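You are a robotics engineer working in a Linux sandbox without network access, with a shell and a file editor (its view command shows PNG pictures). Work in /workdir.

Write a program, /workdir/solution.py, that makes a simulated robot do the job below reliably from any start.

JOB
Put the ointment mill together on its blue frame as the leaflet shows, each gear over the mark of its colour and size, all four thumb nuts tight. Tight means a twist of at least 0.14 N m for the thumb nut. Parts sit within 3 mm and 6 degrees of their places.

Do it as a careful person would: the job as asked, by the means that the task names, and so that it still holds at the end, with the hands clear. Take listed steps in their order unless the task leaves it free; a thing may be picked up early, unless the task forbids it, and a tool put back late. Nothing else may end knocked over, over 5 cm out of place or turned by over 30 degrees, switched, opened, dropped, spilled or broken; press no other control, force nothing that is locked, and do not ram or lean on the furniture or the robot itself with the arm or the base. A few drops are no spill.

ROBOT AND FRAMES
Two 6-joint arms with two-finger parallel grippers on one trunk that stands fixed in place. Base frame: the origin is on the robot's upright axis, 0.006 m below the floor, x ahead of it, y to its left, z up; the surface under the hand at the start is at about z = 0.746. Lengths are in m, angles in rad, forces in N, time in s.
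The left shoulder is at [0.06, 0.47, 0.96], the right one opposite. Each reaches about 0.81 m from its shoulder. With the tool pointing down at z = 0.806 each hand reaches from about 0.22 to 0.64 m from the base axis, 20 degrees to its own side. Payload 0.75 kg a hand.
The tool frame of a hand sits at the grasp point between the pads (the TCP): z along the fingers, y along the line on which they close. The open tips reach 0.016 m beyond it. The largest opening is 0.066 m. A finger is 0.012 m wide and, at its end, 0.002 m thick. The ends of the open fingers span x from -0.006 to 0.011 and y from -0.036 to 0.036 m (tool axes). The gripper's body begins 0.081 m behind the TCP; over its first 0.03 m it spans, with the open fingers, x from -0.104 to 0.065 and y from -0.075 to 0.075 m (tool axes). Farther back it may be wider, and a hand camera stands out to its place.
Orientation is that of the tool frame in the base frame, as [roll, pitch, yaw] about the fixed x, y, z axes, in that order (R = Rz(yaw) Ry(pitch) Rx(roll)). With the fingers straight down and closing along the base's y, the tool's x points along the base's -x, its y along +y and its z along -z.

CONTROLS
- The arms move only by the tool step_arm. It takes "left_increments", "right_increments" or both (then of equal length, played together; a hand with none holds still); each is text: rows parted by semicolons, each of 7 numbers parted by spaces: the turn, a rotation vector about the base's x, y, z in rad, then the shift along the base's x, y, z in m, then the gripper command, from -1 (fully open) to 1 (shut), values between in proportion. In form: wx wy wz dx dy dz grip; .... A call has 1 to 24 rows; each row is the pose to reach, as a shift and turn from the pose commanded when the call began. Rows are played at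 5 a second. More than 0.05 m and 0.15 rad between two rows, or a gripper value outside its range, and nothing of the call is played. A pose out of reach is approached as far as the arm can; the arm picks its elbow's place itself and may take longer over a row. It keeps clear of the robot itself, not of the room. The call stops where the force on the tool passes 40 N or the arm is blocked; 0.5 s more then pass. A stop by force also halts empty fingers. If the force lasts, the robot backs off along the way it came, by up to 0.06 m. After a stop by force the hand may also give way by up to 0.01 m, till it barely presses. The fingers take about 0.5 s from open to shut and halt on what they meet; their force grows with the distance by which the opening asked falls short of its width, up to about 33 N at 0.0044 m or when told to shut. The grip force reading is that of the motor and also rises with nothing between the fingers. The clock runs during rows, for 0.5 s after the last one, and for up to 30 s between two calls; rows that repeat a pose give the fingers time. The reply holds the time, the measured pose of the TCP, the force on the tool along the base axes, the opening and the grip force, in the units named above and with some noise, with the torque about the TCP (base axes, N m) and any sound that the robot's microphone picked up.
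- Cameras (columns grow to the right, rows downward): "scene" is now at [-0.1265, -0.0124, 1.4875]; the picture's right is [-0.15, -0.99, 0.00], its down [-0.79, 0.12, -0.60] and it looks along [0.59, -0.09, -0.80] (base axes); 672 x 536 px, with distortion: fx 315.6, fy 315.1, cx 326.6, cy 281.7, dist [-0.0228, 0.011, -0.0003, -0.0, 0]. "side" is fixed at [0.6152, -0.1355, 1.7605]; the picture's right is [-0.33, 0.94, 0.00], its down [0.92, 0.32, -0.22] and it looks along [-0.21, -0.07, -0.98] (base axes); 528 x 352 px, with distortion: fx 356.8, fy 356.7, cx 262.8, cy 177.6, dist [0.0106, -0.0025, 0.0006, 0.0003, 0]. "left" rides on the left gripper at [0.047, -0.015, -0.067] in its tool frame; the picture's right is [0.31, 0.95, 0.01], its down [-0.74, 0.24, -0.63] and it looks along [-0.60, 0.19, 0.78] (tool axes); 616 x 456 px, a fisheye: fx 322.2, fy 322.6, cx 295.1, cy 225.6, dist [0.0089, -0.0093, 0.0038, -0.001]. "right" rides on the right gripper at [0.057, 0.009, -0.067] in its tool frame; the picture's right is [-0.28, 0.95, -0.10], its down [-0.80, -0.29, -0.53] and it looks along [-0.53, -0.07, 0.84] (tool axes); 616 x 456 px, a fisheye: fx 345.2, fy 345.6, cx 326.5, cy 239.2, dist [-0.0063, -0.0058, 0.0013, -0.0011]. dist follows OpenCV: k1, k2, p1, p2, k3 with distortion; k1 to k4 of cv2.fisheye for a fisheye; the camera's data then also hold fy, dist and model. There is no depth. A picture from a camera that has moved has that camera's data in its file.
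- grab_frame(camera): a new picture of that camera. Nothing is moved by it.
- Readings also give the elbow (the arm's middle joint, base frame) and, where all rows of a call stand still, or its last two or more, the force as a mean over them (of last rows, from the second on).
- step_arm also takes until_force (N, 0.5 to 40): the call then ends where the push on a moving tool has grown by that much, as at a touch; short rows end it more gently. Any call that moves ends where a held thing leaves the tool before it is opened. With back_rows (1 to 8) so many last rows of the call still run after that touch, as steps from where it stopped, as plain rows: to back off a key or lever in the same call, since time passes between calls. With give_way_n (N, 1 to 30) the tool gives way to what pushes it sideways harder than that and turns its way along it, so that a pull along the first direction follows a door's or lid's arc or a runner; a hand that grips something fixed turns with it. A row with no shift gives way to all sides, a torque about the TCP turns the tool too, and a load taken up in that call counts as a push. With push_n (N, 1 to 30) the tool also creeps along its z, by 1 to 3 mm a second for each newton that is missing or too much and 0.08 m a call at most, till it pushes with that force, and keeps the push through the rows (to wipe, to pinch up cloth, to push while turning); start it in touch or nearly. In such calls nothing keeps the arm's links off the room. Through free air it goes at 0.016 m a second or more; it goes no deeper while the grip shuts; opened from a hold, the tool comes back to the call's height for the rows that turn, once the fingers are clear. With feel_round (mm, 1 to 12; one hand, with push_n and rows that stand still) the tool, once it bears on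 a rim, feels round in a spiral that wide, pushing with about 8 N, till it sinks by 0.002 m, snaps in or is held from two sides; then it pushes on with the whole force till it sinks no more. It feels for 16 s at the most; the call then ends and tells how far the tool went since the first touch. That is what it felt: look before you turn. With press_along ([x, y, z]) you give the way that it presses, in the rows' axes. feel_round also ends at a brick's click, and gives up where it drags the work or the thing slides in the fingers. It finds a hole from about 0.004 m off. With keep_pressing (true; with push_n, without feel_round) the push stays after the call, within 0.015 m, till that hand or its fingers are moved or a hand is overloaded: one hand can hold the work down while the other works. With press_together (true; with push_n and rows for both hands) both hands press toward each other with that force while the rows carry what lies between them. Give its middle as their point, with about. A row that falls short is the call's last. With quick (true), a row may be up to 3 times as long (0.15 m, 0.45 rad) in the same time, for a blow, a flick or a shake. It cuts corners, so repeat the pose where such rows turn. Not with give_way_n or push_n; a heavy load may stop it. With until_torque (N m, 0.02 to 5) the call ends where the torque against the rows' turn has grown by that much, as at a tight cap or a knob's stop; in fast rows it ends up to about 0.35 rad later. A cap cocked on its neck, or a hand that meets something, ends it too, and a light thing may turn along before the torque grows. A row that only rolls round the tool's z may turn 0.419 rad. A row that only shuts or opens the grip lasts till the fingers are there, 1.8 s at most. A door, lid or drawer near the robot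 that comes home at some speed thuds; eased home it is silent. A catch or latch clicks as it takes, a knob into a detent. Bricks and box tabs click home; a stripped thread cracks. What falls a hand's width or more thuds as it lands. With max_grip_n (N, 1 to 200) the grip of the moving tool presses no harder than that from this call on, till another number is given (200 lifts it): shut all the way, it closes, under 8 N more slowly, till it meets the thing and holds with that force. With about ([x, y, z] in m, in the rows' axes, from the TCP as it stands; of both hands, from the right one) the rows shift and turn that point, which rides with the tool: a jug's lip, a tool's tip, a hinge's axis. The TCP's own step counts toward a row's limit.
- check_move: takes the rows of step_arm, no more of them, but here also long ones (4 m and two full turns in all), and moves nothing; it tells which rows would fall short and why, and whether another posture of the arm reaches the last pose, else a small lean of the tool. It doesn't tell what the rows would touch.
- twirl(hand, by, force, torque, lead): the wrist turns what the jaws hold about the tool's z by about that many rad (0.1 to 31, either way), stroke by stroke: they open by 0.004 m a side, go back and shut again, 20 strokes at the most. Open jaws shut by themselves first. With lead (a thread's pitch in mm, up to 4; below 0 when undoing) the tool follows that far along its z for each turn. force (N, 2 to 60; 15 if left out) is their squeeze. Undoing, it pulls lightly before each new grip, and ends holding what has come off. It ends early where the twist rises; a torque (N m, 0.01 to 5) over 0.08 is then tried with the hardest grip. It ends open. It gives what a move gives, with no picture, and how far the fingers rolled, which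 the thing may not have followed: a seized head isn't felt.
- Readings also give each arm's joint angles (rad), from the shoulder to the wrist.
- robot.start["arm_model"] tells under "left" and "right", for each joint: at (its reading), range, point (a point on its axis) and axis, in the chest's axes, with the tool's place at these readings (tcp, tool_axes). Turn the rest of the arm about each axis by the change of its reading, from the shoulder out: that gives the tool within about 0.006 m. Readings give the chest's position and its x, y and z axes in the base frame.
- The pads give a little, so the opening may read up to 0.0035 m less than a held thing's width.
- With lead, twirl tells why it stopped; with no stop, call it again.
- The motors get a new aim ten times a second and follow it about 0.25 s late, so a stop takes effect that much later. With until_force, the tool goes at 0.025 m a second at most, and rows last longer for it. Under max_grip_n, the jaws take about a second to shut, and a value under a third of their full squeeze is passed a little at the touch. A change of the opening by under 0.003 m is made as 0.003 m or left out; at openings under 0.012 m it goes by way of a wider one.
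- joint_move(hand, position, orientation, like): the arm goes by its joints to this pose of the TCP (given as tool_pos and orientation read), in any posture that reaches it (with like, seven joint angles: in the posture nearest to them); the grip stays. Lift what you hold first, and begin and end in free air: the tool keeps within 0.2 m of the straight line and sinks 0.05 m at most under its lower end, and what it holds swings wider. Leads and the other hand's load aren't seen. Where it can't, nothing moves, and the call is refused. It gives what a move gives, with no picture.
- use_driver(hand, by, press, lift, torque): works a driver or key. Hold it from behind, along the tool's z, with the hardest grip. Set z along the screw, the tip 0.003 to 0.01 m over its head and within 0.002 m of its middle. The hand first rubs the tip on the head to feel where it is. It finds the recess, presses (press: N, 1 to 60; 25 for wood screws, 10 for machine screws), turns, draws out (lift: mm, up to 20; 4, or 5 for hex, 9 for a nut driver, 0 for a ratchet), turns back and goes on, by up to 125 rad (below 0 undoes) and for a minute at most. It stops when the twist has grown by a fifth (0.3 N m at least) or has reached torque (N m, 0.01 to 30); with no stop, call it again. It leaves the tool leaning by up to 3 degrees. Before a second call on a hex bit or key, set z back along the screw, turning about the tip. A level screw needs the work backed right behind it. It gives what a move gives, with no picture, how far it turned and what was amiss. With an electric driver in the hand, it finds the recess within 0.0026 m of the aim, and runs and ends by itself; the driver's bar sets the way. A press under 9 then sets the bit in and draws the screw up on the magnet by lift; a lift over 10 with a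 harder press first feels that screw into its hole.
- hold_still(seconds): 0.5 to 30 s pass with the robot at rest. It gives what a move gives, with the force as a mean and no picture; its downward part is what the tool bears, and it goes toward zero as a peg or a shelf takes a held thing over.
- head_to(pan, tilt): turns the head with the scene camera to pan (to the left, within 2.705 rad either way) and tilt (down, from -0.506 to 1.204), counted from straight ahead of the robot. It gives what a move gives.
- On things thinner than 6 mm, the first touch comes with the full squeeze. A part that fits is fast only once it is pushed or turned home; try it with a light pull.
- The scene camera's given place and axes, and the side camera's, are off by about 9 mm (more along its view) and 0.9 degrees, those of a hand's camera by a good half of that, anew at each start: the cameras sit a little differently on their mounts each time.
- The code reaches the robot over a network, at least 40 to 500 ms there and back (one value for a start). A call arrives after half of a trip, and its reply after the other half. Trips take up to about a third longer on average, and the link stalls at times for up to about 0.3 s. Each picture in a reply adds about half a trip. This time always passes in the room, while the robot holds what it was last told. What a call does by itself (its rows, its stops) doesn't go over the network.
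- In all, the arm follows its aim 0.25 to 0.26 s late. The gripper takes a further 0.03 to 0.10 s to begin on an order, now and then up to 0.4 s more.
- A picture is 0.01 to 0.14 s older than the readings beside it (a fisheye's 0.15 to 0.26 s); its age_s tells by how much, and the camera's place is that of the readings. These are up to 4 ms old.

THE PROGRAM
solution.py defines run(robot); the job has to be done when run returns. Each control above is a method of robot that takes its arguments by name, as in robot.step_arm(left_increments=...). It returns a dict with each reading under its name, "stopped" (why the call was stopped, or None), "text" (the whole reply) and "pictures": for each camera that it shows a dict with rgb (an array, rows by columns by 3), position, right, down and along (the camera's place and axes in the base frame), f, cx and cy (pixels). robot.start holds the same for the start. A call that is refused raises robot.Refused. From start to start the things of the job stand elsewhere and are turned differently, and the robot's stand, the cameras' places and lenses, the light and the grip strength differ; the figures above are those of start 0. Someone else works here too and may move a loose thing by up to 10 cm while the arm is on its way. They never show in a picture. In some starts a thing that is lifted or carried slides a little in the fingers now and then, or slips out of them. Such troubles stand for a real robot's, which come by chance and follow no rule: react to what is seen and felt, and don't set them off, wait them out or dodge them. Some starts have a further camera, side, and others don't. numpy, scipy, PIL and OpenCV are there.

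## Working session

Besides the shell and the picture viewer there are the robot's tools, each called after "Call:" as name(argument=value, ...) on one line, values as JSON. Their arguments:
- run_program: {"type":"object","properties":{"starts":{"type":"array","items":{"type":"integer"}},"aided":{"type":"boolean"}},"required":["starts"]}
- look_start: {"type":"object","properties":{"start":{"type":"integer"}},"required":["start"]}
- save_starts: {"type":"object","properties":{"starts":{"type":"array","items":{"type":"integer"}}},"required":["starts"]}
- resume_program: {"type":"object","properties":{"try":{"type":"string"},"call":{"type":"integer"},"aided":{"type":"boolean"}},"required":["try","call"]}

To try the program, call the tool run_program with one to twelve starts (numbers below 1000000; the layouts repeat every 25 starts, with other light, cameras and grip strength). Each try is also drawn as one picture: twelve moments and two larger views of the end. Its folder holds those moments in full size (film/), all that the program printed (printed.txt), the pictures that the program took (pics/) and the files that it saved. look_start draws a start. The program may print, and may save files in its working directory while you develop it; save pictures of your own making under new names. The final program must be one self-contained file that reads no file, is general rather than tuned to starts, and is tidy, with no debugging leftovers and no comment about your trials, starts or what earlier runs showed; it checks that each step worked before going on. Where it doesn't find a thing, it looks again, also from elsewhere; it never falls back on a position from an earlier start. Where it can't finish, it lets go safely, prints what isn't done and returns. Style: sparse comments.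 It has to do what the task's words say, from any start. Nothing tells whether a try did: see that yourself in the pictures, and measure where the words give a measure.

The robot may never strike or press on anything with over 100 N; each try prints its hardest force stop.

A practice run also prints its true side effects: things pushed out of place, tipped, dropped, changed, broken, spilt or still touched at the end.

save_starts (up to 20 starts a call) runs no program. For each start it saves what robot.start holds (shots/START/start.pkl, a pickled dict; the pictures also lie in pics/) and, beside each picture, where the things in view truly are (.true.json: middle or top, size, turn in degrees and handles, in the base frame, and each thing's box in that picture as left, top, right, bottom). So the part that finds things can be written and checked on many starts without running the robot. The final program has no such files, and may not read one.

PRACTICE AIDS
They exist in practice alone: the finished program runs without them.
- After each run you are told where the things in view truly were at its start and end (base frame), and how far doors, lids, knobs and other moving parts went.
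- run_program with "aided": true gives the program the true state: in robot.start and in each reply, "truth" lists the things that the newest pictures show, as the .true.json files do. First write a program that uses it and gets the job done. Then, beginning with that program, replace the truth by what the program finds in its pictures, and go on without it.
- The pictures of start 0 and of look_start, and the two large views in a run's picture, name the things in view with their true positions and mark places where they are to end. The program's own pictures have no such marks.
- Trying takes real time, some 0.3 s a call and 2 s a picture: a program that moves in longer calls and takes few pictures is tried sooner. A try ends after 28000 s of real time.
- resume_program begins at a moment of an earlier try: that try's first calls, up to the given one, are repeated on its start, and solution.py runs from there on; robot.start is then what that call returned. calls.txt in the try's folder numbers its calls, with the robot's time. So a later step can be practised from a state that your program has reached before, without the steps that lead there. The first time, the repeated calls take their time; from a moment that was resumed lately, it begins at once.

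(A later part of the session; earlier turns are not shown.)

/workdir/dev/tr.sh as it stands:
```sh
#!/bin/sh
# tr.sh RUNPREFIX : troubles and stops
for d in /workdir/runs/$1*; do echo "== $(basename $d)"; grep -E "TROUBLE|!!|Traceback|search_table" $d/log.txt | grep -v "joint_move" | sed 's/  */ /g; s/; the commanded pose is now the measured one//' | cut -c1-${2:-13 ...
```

Call:
run_program(starts=[203,204,205,206,207,208,209,210])

```text
start 203: the program ran to its end; ended at 1751 s after 1198 calls; force stops 1, the hardest at 40 N; side effects: none; picture: runs/027_start203/film.png
truly, at the start (base frame, m): mill frame middle [0.58, -0.146, 0.799], turned -97.0 degrees; drive roller middle [0.693, 0.117, 0.773], turned -80.0 degrees; feed roller middle [0.575, 0.104, 0.773], turned -80.0 degrees; outlet roller middle [0.636, 0.1, 0.775], turned -80.0 degrees; clamp bar middle [0.491, -0.27, 0.745], turned -105.0 degrees; gear guard middle [0.597, -0.386, 0.792], turned -86.0 degrees; clamp bar middle [0.596, -0.325, 0.745], turned -80.0 degrees; gear guard middle [0.611, -0.467, 0.792], turned 93.0 degrees; hopper middle [0.402, -0.365, 0.755], turned -103.0 degrees; outlet chute middle [0.321, -0.236, 0.77], turned -37.0 degrees; catch pot middle [0.392, 0.035, 0.75], turned -85.0 degrees; thumb nut middle [0.377, 0.149, 0.743], turned 155.0 degrees; thumb nut middle [0.422, 0.219, 0.743], turned 155.0 degrees; thumb nut middle [0.468, 0.177, 0.743], turned 151.0 degrees; thumb nut middle [0.439, 0.103, 0.743], turned 144.0 degrees; epidermis block middle [0.384, -0.495, 0.744], turned -90.0 degrees
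truly, at the end (base frame, m): mill frame middle [0.302, -0.032, 0.799], turned -92.0 degrees; drive roller middle [0.332, -0.034, 0.817], turned -92.0 degrees; feed roller middle [0.367, -0.027, 0.816], turned -92.0 degrees; outlet roller middle [0.296, -0.039, 0.819], turned -92.0 degrees; clamp bar middle [0.33, -0.092, 0.851], turned -92.0 degrees; gear guard middle [0.329, -0.116, 0.804], turned -92.0 degrees; clamp bar middle [0.334, 0.026, 0.851], turned -92.0 degrees; gear guard middle [0.335, 0.049, 0.804], turned 88.0 degrees; hopper middle [0.35, -0.033, 0.856], turned -92.0 degrees; outlet chute middle [0.256, -0.031, 0.781], turned -93.0 degrees; catch pot middle [0.22, -0.03, 0.762], turned 144.0 degrees; thumb nut middle [0.399, 0.023, 0.861], turned -52.0 degrees; thumb nut middle [0.395, -0.094, 0.861], turned 127.0 degrees; thumb nut middle [0.268, 0.028, 0.861], turned -59.0 degrees; thumb nut middle [0.264, -0.09, 0.861], turned -45.0 degrees; epidermis block middle [0.384, -0.495, 0.744], turned -90.0 degrees
The mill is together and its four thumb nuts are tight.
calls 1198 wall 2285 cpu 177 MB 505

start 204: the program ran to its end; ended at 571 s after 278 calls; force stops 4, the hardest at 40 N; side effects: none; picture: runs/027_start204/film.png
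truly, at the start (base frame, m): mill frame middle [0.524, -0.017, 0.803], turned -93.0 degrees; drive roller middle [0.667, 0.185, 0.776], turned -100.0 degrees; feed roller middle [0.547, 0.214, 0.776], turned -100.0 degrees; outlet roller middle [0.605, 0.188, 0.778], turned -100.0 degrees; clamp bar middle [0.564, -0.158, 0.747], turned -87.0 degrees; gear guard middle [0.585, -0.298, 0.797], turned -75.0 degrees; clamp bar middle [0.547, -0.219, 0.747], turned -79.0 degrees; gear guard middle [0.633, -0.343, 0.797], turned 95.0 degrees; hopper middle [0.351, -0.234, 0.757], turned -120.0 degrees; outlet chute middle [0.331, -0.08, 0.773], turned 16.0 degrees; catch pot middle [0.354, 0.101, 0.752], turned -124.0 degrees; thumb nut middle [0.293, 0.192, 0.744], turned 177.0 degrees; thumb nut middle [0.388, 0.286, 0.744], turned -133.0 degrees; thumb nut middle [0.329, 0.216, 0.744], turned -148.0 degrees; thumb nut middle [0.45, 0.173, 0.744], turned 153.0 degrees; roller cradle middle [0.607, 0.196, 0.751], turned -100.0 degrees
truly, at the end (base frame, m): mill frame middle [0.307, -0.032, 0.803], turned -91.0 degrees; drive roller middle [0.656, 0.203, 0.776], turned -107.0 degrees; feed roller middle [0.526, 0.254, 0.776], turned -107.0 degrees; outlet roller middle [0.579, 0.22, 0.778], turned -107.0 degrees; clamp bar middle [0.564, -0.158, 0.747], turned -87.0 degrees; gear guard middle [0.585, -0.298, 0.797], turned -75.0 degrees; clamp bar middle [0.547, -0.219, 0.747], turned -79.0 degrees; gear guard middle [0.633, -0.343, 0.797], turned 95.0 degrees; hopper middle [0.351, -0.234, 0.757], turned -120.0 degrees; outlet chute middle [0.26, -0.221, 0.773], turned 17.0 degrees; catch pot middle [0.364, 0.157, 0.752], turned -124.0 degrees; thumb nut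 middle [0.293, 0.192, 0.744], turned 177.0 degrees; thumb nut middle [0.388, 0.286, 0.744], turned -133.0 degrees; thumb nut middle [0.329, 0.216, 0.744], turned -148.0 degrees; thumb nut middle [0.45, 0.173, 0.744], turned 153.0 degrees; fat block middle [0.423, -0.49, 0.753], turned -132.0 degrees
Giving up: the drive roller is out of reach.
Not done: fit the drive roller, fit the feed roller, fit the outlet roller, fit the pot, fit the chute, fit the guard, fit the guard, fit the clamp bar, fit the clamp bar, fit the thumb nut, fit the thumb nut, fit the thumb nut, fit the thumb nut, fit the hopper.
calls 278 wall 958 cpu 323 MB 497

start 205: the program ran to its end; ended at 1610 s after 1132 calls; force stops 0; side effects: none; picture: runs/027_start205/film.png
truly, at the start (base frame, m): mill frame middle [0.517, -0.033, 0.812], turned -86.0 degrees; drive roller middle [0.626, 0.208, 0.787], turned -93.0 degrees; feed roller middle [0.511, 0.22, 0.786], turned -93.0 degrees; outlet roller middle [0.568, 0.204, 0.789], turned -93.0 degrees; clamp bar middle [0.578, -0.191, 0.759], turned -94.0 degrees; gear guard middle [0.6, -0.292, 0.806], turned -85.0 degrees; clamp bar middle [0.609, -0.247, 0.759], turned -91.0 degrees; gear guard middle [0.653, -0.345, 0.806], turned 89.0 degrees; hopper middle [0.391, -0.27, 0.769], turned -70.0 degrees; outlet chute middle [0.447, -0.195, 0.783], turned 16.0 degrees; catch pot middle [0.347, 0.069, 0.764], turned -73.0 degrees; thumb nut middle [0.363, 0.315, 0.757], turned 168.0 degrees; thumb nut middle [0.416, 0.285, 0.757], turned 156.0 degrees; thumb nut middle [0.323, 0.153, 0.757], turned -137.0 degrees; thumb nut middle [0.394, 0.125, 0.757], turned -160.0 degrees; roller cradle middle [0.568,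 0.211, 0.763], turned -93.0 degrees
truly, at the end (base frame, m): mill frame middle [0.298, -0.029, 0.812], turned -89.0 degrees; drive roller middle [0.327, -0.029, 0.829], turned -89.0 degrees; feed roller middle [0.361, -0.021, 0.829], turned -89.0 degrees; outlet roller middle [0.293, -0.037, 0.831], turned -89.0 degrees; clamp bar middle [0.328, -0.086, 0.863], turned -89.0 degrees; gear guard middle [0.328, -0.109, 0.817], turned -89.0 degrees; clamp bar middle [0.326, 0.03, 0.863], turned -89.0 degrees; gear guard middle [0.325, 0.052, 0.817], turned 91.0 degrees; hopper middle [0.345, -0.028, 0.868], turned -89.0 degrees; outlet chute middle [0.252, -0.03, 0.795], turned -89.0 degrees; catch pot middle [0.217, -0.031, 0.776], turned 158.0 degrees; thumb nut middle [0.262, 0.028, 0.873], turned -2.0 degrees; thumb nut middle [0.391, -0.086, 0.873], turned 128.0 degrees; thumb nut middle [0.39, 0.03, 0.873], turned 35.0 degrees; thumb nut middle [0.263, -0.087, 0.873], turned 71.0 degrees; epidermis block middle [0.432, -0.429, 0.759], turned -95.0 degrees
The mill is together and its four thumb nuts are tight.
calls 1132 wall 2101 cpu 177 MB 512

start 206: the program ran to its end; ended at 1963 s after 1213 calls; force stops 0; side effects: none; picture: runs/027_start206/film.png
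truly, at the start (base frame, m): mill frame middle [0.56, -0.125, 0.802], turned -90.0 degrees; drive roller middle [0.662, 0.08, 0.777], turned -91.0 degrees; feed roller middle [0.547, 0.09, 0.777], turned -91.0 degrees; outlet roller middle [0.604, 0.075, 0.779], turned -91.0 degrees; clamp bar middle [0.612, -0.276, 0.75], turned -76.0 degrees; gear guard middle [0.576, -0.392, 0.796], turned -72.0 degrees; clamp bar middle [0.598, -0.326, 0.75], turned -80.0 degrees; gear guard middle [0.595, -0.45, 0.796], turned 101.0 degrees; hopper middle [0.405, -0.365, 0.759], turned -123.0 degrees; outlet chute middle [0.375, -0.233, 0.774], turned 2.0 degrees; catch pot middle [0.388, -0.031, 0.755], turned -93.0 degrees; thumb nut middle [0.521, 0.202, 0.747], turned 152.0 degrees; thumb nut middle [0.35, 0.125, 0.747], turned 175.0 degrees; thumb nut middle [0.405, 0.064, 0.747], turned 171.0 degrees; thumb nut middle [0.468, 0.12, 0.747], turned 174.0 degrees; roller cradle middle [0.604, 0.082, 0.753], turned -91.0 degrees
truly, at the end (base frame, m): mill frame middle [0.311, -0.081, 0.802], turned -89.0 degrees; drive roller middle [0.339, -0.082, 0.82], turned -89.0 degrees; feed roller middle [0.374, -0.073, 0.819], turned -89.0 degrees; outlet roller middle [0.306, -0.088, 0.822], turned -89.0 degrees; clamp bar middle [0.339, -0.023, 0.854], turned -89.0 degrees; gear guard middle [0.341, -0.161, 0.807], turned -89.0 degrees; clamp bar middle [0.341, -0.138, 0.854], turned -89.0 degrees; gear guard middle [0.339, 0.0, 0.807], turned 91.0 degrees; hopper middle [0.356, -0.08, 0.858], turned -89.0 degrees; outlet chute middle [0.266, -0.082, 0.785], turned -89.0 degrees; catch pot middle [0.23, -0.083, 0.766], turned 137.0 degrees; thumb nut middle [0.403,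 -0.022, 0.863], turned -122.0 degrees; thumb nut middle [0.276, -0.139, 0.863], turned 21.0 degrees; thumb nut middle [0.275, -0.024, 0.863], turned -49.0 degrees; thumb nut middle [0.405, -0.137, 0.863], turned 9.0 degrees; epidermis block middle [0.498, -0.522, 0.749], turned -121.0 degrees
The mill is together and its four thumb nuts are tight.
calls 1213 wall 2430 cpu 220 MB 501

start 207: the program ran to its end; ended at 1998 s after 1138 calls; force stops 0; side effects: none; picture: runs/027_start207/film.png
truly, at the start (base frame, m): mill frame middle [0.518, -0.072, 0.813], turned -94.0 degrees; drive roller middle [0.652, 0.138, 0.787], turned -81.0 degrees; feed roller middle [0.533, 0.125, 0.786], turned -81.0 degrees; outlet roller middle [0.594, 0.121, 0.789], turned -81.0 degrees; clamp bar middle [0.587, -0.205, 0.759], turned -87.0 degrees; gear guard middle [0.555, -0.356, 0.807], turned -96.0 degrees; clamp bar middle [0.589, -0.313, 0.759], turned -94.0 degrees; gear guard middle [0.602, -0.405, 0.807], turned 97.0 degrees; hopper middle [0.331, -0.366, 0.769], turned -92.0 degrees; outlet chute middle [0.386, -0.229, 0.784], turned 4.0 degrees; catch pot middle [0.362, -0.027, 0.764], turned -141.0 degrees; thumb nut middle [0.363, 0.179, 0.756], turned -154.0 degrees; thumb nut middle [0.388, 0.265, 0.756], turned 154.0 degrees; thumb nut middle [0.404, 0.169, 0.756], turned -171.0 degrees; thumb nut middle [0.473, 0.086, 0.756], turned 172.0 degrees; epidermis block middle [0.414, -0.435, 0.757], turned -49.0 degrees
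truly, at the end (base frame, m): mill frame middle [0.308, -0.092, 0.813], turned -90.0 degrees; drive roller middle [0.339, -0.093, 0.831], turned -90.0 degrees; feed roller middle [0.375, -0.086, 0.831], turned -90.0 degrees; outlet roller middle [0.303, -0.101, 0.833], turned -90.0 degrees; clamp bar middle [0.339, -0.151, 0.866], turned -90.0 degrees; gear guard middle [0.338, -0.176, 0.818], turned -90.0 degrees; clamp bar middle [0.339, -0.032, 0.866], turned -90.0 degrees; gear guard middle [0.339, -0.008, 0.818], turned 90.0 degrees; hopper middle [0.357, -0.091, 0.871], turned -90.0 degrees; outlet chute middle [0.262, -0.092, 0.795], turned -90.0 degrees; catch pot middle [0.224, -0.093, 0.775], turned 69.0 degrees; thumb nut middle [0.272, -0.033, 0.876], turned 50.0 degrees; thumb nut middle [0.272, -0.152, 0.876], turned 157.0 degrees; thumb nut middle [0.405, -0.033, 0.876], turned 32.0 degrees; thumb nut middle [0.405, -0.152, 0.876], turned 88.0 degrees; epidermis block middle [0.414, -0.435, 0.757], turned -49.0 degrees
The mill is together and its four thumb nuts are tight.
calls 1138 wall 2408 cpu 210 MB 510

start 208: the program ran to its end; ended at 836 s after 526 calls; force stops 1, the hardest at 40 N; side effects: none; picture: runs/027_start208/film.png
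truly, at the start (base frame, m): mill frame middle [0.483, -0.031, 0.811], turned -98.0 degrees; drive roller middle [0.649, 0.214, 0.784], turned -92.0 degrees; feed roller middle [0.525, 0.225, 0.783], turned -92.0 degrees; outlet roller middle [0.587, 0.208, 0.786], turned -92.0 degrees; clamp bar middle [0.602, -0.177, 0.754], turned -86.0 degrees; gear guard middle [0.608, -0.284, 0.804], turned -76.0 degrees; clamp bar middle [0.59, -0.224, 0.754], turned -85.0 degrees; gear guard middle [0.693, -0.355, 0.804], turned 82.0 degrees; hopper middle [0.428, -0.301, 0.765], turned -123.0 degrees; outlet chute middle [0.451, -0.199, 0.78], turned 4.0 degrees; catch pot middle [0.427, 0.135, 0.76], turned -55.0 degrees; thumb nut middle [0.355, 0.286, 0.752], turned -156.0 degrees; thumb nut middle [0.358, 0.174, 0.752], turned 169.0 degrees; thumb nut middle [0.321, 0.119, 0.752], turned 175.0 degrees; thumb nut middle [0.415, 0.239, 0.752], turned -151.0 degrees; roller cradle middle [0.587, 0.216, 0.758], turned -92.0 degrees
truly, at the end (base frame, m): mill frame middle [0.312, -0.029, 0.811], turned -92.0 degrees; drive roller middle [0.343, -0.031, 0.83], turned -92.0 degrees; feed roller middle [0.38, -0.023, 0.829], turned -92.0 degrees; outlet roller middle [0.305, -0.037, 0.832], turned -91.0 degrees; clamp bar middle [0.602, -0.177, 0.754], turned -86.0 degrees; gear guard middle [0.341, -0.117, 0.816], turned -92.0 degrees; clamp bar middle [0.345, 0.032, 0.866], turned -92.0 degrees; gear guard middle [0.346, 0.057, 0.816], turned 88.0 degrees; hopper middle [0.428, -0.301, 0.765], turned -123.0 degrees; outlet chute middle [0.263, -0.027, 0.792], turned -91.0 degrees; catch pot middle [0.225, -0.026, 0.772], turned -26.0 degrees; thumb nut middle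 [0.355, 0.286, 0.752], turned -156.0 degrees; thumb nut middle [0.358, 0.174, 0.752], turned 169.0 degrees; thumb nut middle [0.321, 0.119, 0.752], turned 175.0 degrees; thumb nut middle [0.415, 0.239, 0.752], turned -151.0 degrees; epidermis block middle [0.403, -0.434, 0.752], turned -59.0 degrees
Giving up: the clamp bar is out of reach.
Not done: fit the clamp bar, fit the thumb nut, fit the thumb nut, fit the thumb nut, fit the thumb nut, fit the hopper.
calls 526 wall 1108 cpu 159 MB 509

start 209: the program ran to its end; ended at 1814 s after 1270 calls; force stops 4, the hardest at 40 N; side effects: none; picture: runs/027_start209/film.png
truly, at the start (base frame, m): mill frame middle [0.51, -0.201, 0.802], turned -103.0 degrees; drive roller middle [0.595, 0.073, 0.777], turned -99.0 degrees; feed roller middle [0.481, 0.098, 0.777], turned -99.0 degrees; outlet roller middle [0.536, 0.075, 0.779], turned -99.0 degrees; clamp bar middle [0.561, -0.341, 0.75], turned -106.0 degrees; gear guard middle [0.534, -0.451, 0.796], turned -78.0 degrees; clamp bar middle [0.569, -0.395, 0.75], turned -99.0 degrees; gear guard middle [0.559, -0.507, 0.796], turned 85.0 degrees; hopper middle [0.359, -0.446, 0.76], turned -109.0 degrees; outlet chute middle [0.342, -0.323, 0.774], turned -15.0 degrees; catch pot middle [0.391, -0.028, 0.755], turned -61.0 degrees; thumb nut middle [0.278, 0.027, 0.747], turned 180.0 degrees; thumb nut middle [0.311, 0.063, 0.747], turned -177.0 degrees; thumb nut middle [0.316, -0.017, 0.747], turned 177.0 degrees; thumb nut middle [0.459, -0.015, 0.747], turned -173.0 degrees; epidermis block middle [0.413, -0.579, 0.749], turned -64.0 degrees
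truly, at the end (base frame, m): mill frame middle [0.306, -0.111, 0.802], turned -95.0 degrees; drive roller middle [0.335, -0.114, 0.82], turned -95.0 degrees; feed roller middle [0.37, -0.109, 0.82], turned -95.0 degrees; outlet roller middle [0.3, -0.117, 0.822], turned -95.0 degrees; clamp bar middle [0.331, -0.17, 0.854], turned -95.0 degrees; gear guard middle [0.328, -0.194, 0.808], turned -95.0 degrees; clamp bar middle [0.34, -0.055, 0.854], turned -95.0 degrees; gear guard middle [0.342, -0.032, 0.808], turned 85.0 degrees; hopper middle [0.353, -0.113, 0.858], turned -95.0 degrees; outlet chute middle [0.261, -0.107, 0.785], turned -95.0 degrees; catch pot middle [0.225, -0.103, 0.766], turned 3.0 degrees; thumb nut middle [0.276, -0.05, 0.864], turned 92.0 degrees; thumb nut middle [0.266, -0.165, 0.864], turned 112.0 degrees; thumb nut middle [0.394, -0.176, 0.864], turned -155.0 degrees; thumb nut middle [0.404, -0.061, 0.864], turned 96.0 degrees; epidermis block middle [0.413, -0.579, 0.749], turned -64.0 degrees
The mill is together and its four thumb nuts are tight.
calls 1270 wall 2297 cpu 201 MB 509

start 210: the program ran to its end; ended at 2115 s after 1262 calls; force stops 1, the hardest at 40 N; side effects: none; picture: runs/027_start210/film.png
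truly, at the start (base frame, m): mill frame middle [0.494, -0.155, 0.811], turned -102.0 degrees; drive roller middle [0.578, 0.07, 0.786], turned -107.0 degrees; feed roller middle [0.468, 0.11, 0.785], turned -107.0 degrees; outlet roller middle [0.52, 0.08, 0.787], turned -107.0 degrees; clamp bar middle [0.539, -0.314, 0.758], turned -84.0 degrees; gear guard middle [0.575, -0.435, 0.805], turned -100.0 degrees; clamp bar middle [0.533, -0.359, 0.758], turned -91.0 degrees; gear guard middle [0.544, -0.496, 0.805], turned 102.0 degrees; hopper middle [0.311, -0.458, 0.768], turned -71.0 degrees; outlet chute middle [0.334, -0.311, 0.782], turned 8.0 degrees; catch pot middle [0.356, 0.014, 0.763], turned -90.0 degrees; thumb nut middle [0.262, 0.077, 0.755], turned -166.0 degrees; thumb nut middle [0.395, 0.139, 0.755], turned -173.0 degrees; thumb nut middle [0.267, -0.058, 0.755], turned -164.0 degrees; thumb nut middle [0.36, -0.066, 0.755], turned 140.0 degrees; dermis block middle [0.525, -0.572, 0.77], turned -86.0 degrees
truly, at the end (base frame, m): mill frame middle [0.306, -0.092, 0.811], turned -96.0 degrees; drive roller middle [0.334, -0.096, 0.829], turned -96.0 degrees; feed roller middle [0.37, -0.091, 0.828], turned -96.0 degrees; outlet roller middle [0.299, -0.099, 0.831], turned -96.0 degrees; clamp bar middle [0.341, -0.037, 0.863], turned -96.0 degrees; gear guard middle [0.326, -0.177, 0.816], turned -96.0 degrees; clamp bar middle [0.329, -0.153, 0.863], turned -96.0 degrees; gear guard middle [0.344, -0.014, 0.816], turned 84.0 degrees; hopper middle [0.353, -0.097, 0.868], turned 84.0 degrees; outlet chute middle [0.26, -0.087, 0.794], turned -96.0 degrees; catch pot middle [0.224, -0.083, 0.774], turned 134.0 degrees; thumb nut middle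 [0.276, -0.03, 0.873], turned -80.0 degrees; thumb nut middle [0.264, -0.146, 0.873], turned -25.0 degrees; thumb nut middle [0.406, -0.044, 0.873], turned -42.0 degrees; thumb nut middle [0.393, -0.16, 0.873], turned 169.0 degrees; epidermis block middle [0.369, -0.602, 0.757], turned -124.0 degrees
The mill is together and its four thumb nuts are tight.
calls 1262 wall 2667 cpu 187 MB 513
```

```bash
cd /workdir && ls && dev/tr.sh 027
```

```text
__pycache__
dev
old
pics
runs
shots
solution.py
src
start0
tmp
== 027_start203
 56 99 search_table guard
 56 99 search_table drive roller
 56 99 search_table feed roller
 56 99 search_table outlet roller
 56 99 search_table chute
 56 99 search_table thumb nut
 56 99 search_table hopper
 56 99 search_table pot
 56 99 search_table clamp bar
 56 99 search_table drive roller
 56 99 search_table feed roller
 56 99 search_table outlet roller
 197 314 !! step_arm stopped in row 6 (left hand): the force on the tool passed its limit at 40 N (the readings are from after the
 255 395 search_table drive roller
== 027_start204
 60 114 search_table guard
 60 114 search_table drive roller
 60 114 search_table feed roller
 60 114 search_table outlet roller
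 60 114 search_table chute
 60 114 search_table thumb nut
 60 114 search_table hopper
 60 114 search_table pot
 60 114 search_table clamp bar
 60 114 search_table drive roller
 60 114 search_table feed roller
 60 114 search_table outlet roller
 170 300 !! step_arm stopped in row 8 (right hand): the force on the tool passed its limit at 40 N (the readings are from after th
 188 329 search_table drive roller
== 027_start205
 58 104 search_table guard
 58 104 search_table drive roller
 58 104 search_table feed roller
 58 104 search_table outlet roller
 58 104 search_table chute
 58 104 search_table thumb nut
 58 104 search_table hopper
 58 104 search_table pot
 58 104 search_table clamp bar
 58 104 search_table drive roller
 58 104 search_table feed roller
 58 104 search_table outlet roller
 138 233 search_table drive roller
 190 302 search_table feed roller
== 027_start206
 59 114 search_table guard
 59 114 search_table drive roller
 59 114 search_table feed roller
 59 114 search_table outlet roller
 59 114 search_table chute
 59 114 search_table thumb nut
 59 114 search_table hopper
 59 114 search_table pot
 59 114 search_table clamp bar
 59 114 search_table drive roller
 59 114 search_table feed roller
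 59 114 search_table outlet roller
 216 374 search_table drive roller
 264 448 search_table feed roller
== 027_start207
 59 120 search_table guard
 59 120 search_table drive roller
 59 120 search_table feed roller
 59 120 search_table outlet roller
 59 120 search_table chute
 59 120 search_table thumb nut
 59 120 search_table hopper
 59 120 search_table pot
 79 192 search_table clamp bar
 79 192 search_table drive roller
 79 192 search_table feed roller
 79 192 search_table outlet roller
 211 396 search_table drive roller
 266 481 search_table feed roller
== 027_start208
 58 105 search_table guard
 58 105 search_table drive roller
 58 105 search_table feed roller
 58 105 search_table outlet roller
 58 105 search_table chute
 58 105 search_table thumb nut
 58 105 search_table hopper
 58 105 search_table pot
 58 105 search_table clamp bar
 58 105 search_table drive roller
 58 105 search_table feed roller
 58 105 search_table outlet roller
 99 190 search_table drive roller
 116 222 !! step_arm stopped in row 3 (left hand): the force on the tool passed its limit at 40 N (the readings are from after the
== 027_start209
 58 104 search_table guard
 58 104 search_table drive roller
 58 104 search_table feed roller
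 58 104 search_table outlet roller
 58 104 search_table chute
 58 104 search_table thumb nut
 58 104 search_table hopper
 58 104 search_table pot
 58 104 search_table clamp bar
 58 104 search_table drive roller
 58 104 search_table feed roller
 58 104 search_table outlet roller
 235 369 !! step_arm stopped in row 5 (left hand): the force on the tool passed its limit at 40 N (the readings are from after the
 278 435 !! step_arm stopped in row 6 (left hand): the force on the tool passed its limit at 40 N (the readings are from after the
== 027_start210
 57 110 search_table guard
 57 110 search_table drive roller
 57 110 search_table feed roller
 57 110 search_table outlet roller
 57 110 search_table chute
 57 110 search_table thumb nut
 57 110 search_table hopper
 57 110 search_table pot
 57 110 search_table clamp bar
 57 110 search_table drive roller
 57 110 search_table feed roller
 57 110 search_table outlet roller
 238 425 !! step_arm stopped in row 6 (left hand): the force on the tool passed its limit at 40 N (the readings are from after the
 250 443 search_table drive roller
```

```bash
cd /workdir && cat src/l_job.py
```

```text
# ---------------------------------------------------------------- the job

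class Assembly(Handler):
    """The steps of the leaflet."""

    def __init__(self, robot):
        super().__init__(robot)
        self.work_place = None

    def persist(self, step, *arguments, tries=7):
        for _ in range(tries - 1):
            try:
                return step(*arguments)
            except Trouble as trouble:
                self.recover(trouble)
        return step(*arguments)

    def recover(self, trouble):
        """Empties the hands and finds again what was lost."""
        lost = [getattr(trouble, "part", None)]
        for arm in self.arms:
            self.plan.failures.append((arm, arm.hand.T))
            lost.append(self.let_go(arm))
        if self.world.frame in lost:
            self.regain_frame()
        for part in self.world.parts[:]:
            if part in lost:
                self.regain(part)

    def let_go(self, arm):
        """Puts down what the hand holds and takes the hand into free air; gives that part if its place is in doubt."""
        part, world = arm.load, self.world
        if part and arm.holding:
            with part.supposed(part.origin):
                carry = self.plan.ferry(part, [world.frame.solid()], arms=[arm], holds=[part.carry.grasp])
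            with contextlib.suppress(Trouble):
                return self.set_down(part, carry.target if carry else part.origin)
        if arm.load and arm.holding:
            self.sink(arm, shifted(part.T, EZ * (world.height - part.solid().bottom)), 0)
        if arm.load:
            part.hang(world.table, part.T)
            arm.load = None
        if arm.grip == 0:
            arm.set_grip(min(WIDEST, max(arm.opening, arm.width) + 8 * MM))
        if part or not self.plan.in_air(self.plan.swept(arm, arm.q), world.solids()):
            self.back_off(arm)
        return part

    def put_aside(self, part, carry):
        if not carry:
            raise Trouble(f"there is no way to move the {part.name}")
        self.pick(part, carry)
        self.set_down(part, carry.target)

    def clear_way(self, body, track, blockers):
        keep_out = [self.world.cradle.solid(self.world.cradle_home), self.world.frame.solid(self.work_place)]
        for part in blockers:
            self.put_aside(part, self.plan.ferry(part, keep_out + [body.solid(T) for T in track]))

    def shift_cradle(self, track):
        """Slides the cradle by one of the rollers that lie in it."""
        cradle = self.world.cradle
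        carry, roller = self.easiest([part for part in self.world.parts if part.parent is cradle],
                                     lambda part: track[-1] @ part.offset.value)
        if not carry:
            raise Trouble("the rollers are out of reach")
        self.slide(cradle, roller, [carry], track)

    def least_bend(self, cradle):
        """How straight an elbow gets in fetching the rollers with the cradle at this pose; 0 where one can't be had."""
        world, bends = self.world, []
        with world.frame.supposed(self.work_place), world.cradle.supposed(cradle):
            for kind, seat in STEPS[:len(ROLLERS)]:
                roller = world.loose(kind)[0]
                carry = self.plan.best_carry(roller, [world.seat_pose(seat)])
                if not carry:
                    return 0.0
                bends.append(carry.arm.solve(roller.T @ self.plan.hold(carry.grasp))[2])
        return min(bends)

    def bring_rollers(self):
        """Draws the cradle nearer if a roller lies out of reach."""
        cradle = self.world.cradle
        for kind in ROLLERS:
            self.search_table(kind)
        self.work_place = self.plan.frame_track()[0][-1]
        farthest = self.plan.roller_reach(cradle.T)
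        if self.least_bend(cradle.T) > (0.62 if farthest > EASY_REACH + 0.01 else 0):
            return
        for reach in np.arange(min(EASY_REACH, farthest - 0.02), 0.48, -0.025):
            track, blockers = self.plan.cradle_track(reach)
            if self.least_bend(shifted(track[-1], EX * 8 * MM)):
                self.clear_way(cradle, track, blockers)
                return self.shift_cradle(track)

    def return_cradle(self):
        cradle, home = self.world.cradle, self.world.cradle_home
        if norm(gap(home, cradle.T)[:2]) > 0.03:
            far = self.plan.roller_reach(home) > EASY_REACH
            self.shift_cradle(line(cradle.T, shifted(home, capped(gap(cradle.T, home)[:3], 0.02 * far)), 0.025))

    def bring_frame(self):
        """Slides the frame into easy reach, after clearing its way."""
        frame = self.world.frame
        for _ in range(4):
            if frame.T[0, 3] < 0.37 and np.isfinite(self.plan.work_strain(frame.T, 8 * MM)):
                return
            track, blockers = self.plan.frame_track()
            self.work_place = track[-1]
            self.clear_way(frame, track, blockers)
            self.slide(frame, frame, *self.plan.stud_holds(track))
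            self.world.doubt(frame, 5 * MM, 3 * DEG)
            if not self.follow_mill([self.rig.look(arm) for arm in self.arms]):
                raise Lost(frame)
        raise Trouble("the frame doesn't come into reach")

    def easiest(self, parts, target_of):
        options = [(self.plan.best_carry(part, [target_of(part)]), part) for part in parts]
        return min(options, key=lambda option: option[0].cost if option[0] else np.inf)

    def hand_on(self, parts, seat, limit):
        """Sets one of the parts, the uppermost first, down where it is easier to take to its seat."""
        for part in sorted(parts, key=lambda part: -part.solid().middle[2]):
            carry = self.plan.relay(part, self.world.seat_pose(seat), limit)
            if carry:
                self.put_aside(part, carry)
                return True
        return False

    def install(self, kind, seat):
        world = self.world
        self.search_table(kind)
        if kind in ROLLERS and [part.parent for part in world.loose(*ROLLERS)] == [world.cradle]:
            self.return_cradle()
        for _ in range(5):
            parts = [part for part in world.loose(kind) if part.parent is world.frame] or world.loose(kind)
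            if self.misfit(parts[0], world.place(parts[0], seat, parts[0].T).T) < 1:
                parts[0].seat = seat
                return
            carry, part = self.easiest(parts, lambda part: world.seat_pose(seat))
            cost = carry.cost if carry else np.inf
            if cost > HARD and self.hand_on([part] if carry else parts, seat, cost / 2):
                continue
            if not carry:
                break
            self.pick(part, carry)
            return self.fit_in(part, seat)
        raise Trouble(f"the {kind.name} is out of reach")

    def tighten(self, nut):
        world, seat = self.world, nut.seat
        place = world.place(nut, seat, nut.T)
        with nut.supposed(place.T):
            carry = self.plan.best_carry(nut, [place.T], holds=[grasp for grasp in NUT.grasps if grasp.R[2, 2] < -0.999])
        if not carry:
            raise Trouble("a thumb nut is out of reach")
        arm, spot = carry.arm, Node(place, pose(EZ * (0.027 - THREAD * world.size), carry.grasp.R))
        self.park(arm.other)
        arm.grip = self.plan.opening(carry.grasp)
        self.travel(arm, shifted(spot.T, EZ * 0.035))
        if not self.follow_mill([self.rig.look(arm)]):
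            raise Lost(world.frame)
        self.close_in(arm, spot.T)
        arm.relax()
        self.screw_down(nut, carry, spot.T[:3, 3], place.T[2, 3] - THREAD * world.size)
        self.back_off(arm)
        nut.tight = True
        nut.hang(world.frame, world.place(nut, seat, nut.T).T)
        views = [self.rig.look(arm)]
        self.follow_mill(views)
        self.check_seat(nut, seat, views)

    def complete(self, kind, seat):
        if not self.world.occupant(seat):
            self.install(kind, seat)
        if kind is NUT and not self.world.occupant(seat).tight:
            self.tighten(self.world.occupant(seat))

    def inspect(self):
        """Looks at the finished mill from both sides: the parts that only rest on it must still be in place."""
        for arm in self.arms:
            self.park(arm)
        views = [self.look_from(arm, T) for arm in self.arms
                 for T in self.plan.tour(arm, self.world.frame.T[:3, 3] + EZ * 0.06, 1)]
        self.follow_mill(views)
        for part in self.world.mill:
            if part.kind in (POT, CHUTE, GUARD, HOPPER):
                self.check_seat(part, part.seat, views)

    def build(self):
        for kind, seat in STEPS:
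            self.persist(self.complete, kind, seat)
        self.inspect()

    def assemble(self):
        self.survey()
        self.persist(self.bring_rollers)
        self.persist(self.bring_frame)
        self.persist(self.build, tries=2)

    def withdraw(self):
        for step in (self.let_go, self.park):
            for arm in self.arms:
                with contextlib.suppress(Trouble):
                    step(arm)

    def left_undone(self):
        for kind, seat in STEPS:
            part = self.world.occupant(seat)
            if not part or (kind is NUT and not part.tight):
                yield f"{'tighten' if part else 'fit'} the {kind.name}"


def run(robot):
    job = Assembly(robot)
    try:
        job.assemble()
    except Exception as trouble:
        print(f"Giving up: {trouble}.")
    job.withdraw()
    undone = ", ".join(job.left_undone())
    print(f"Not done: {undone}." if undone else "The mill is together and its four thumb nuts are tight.")
```

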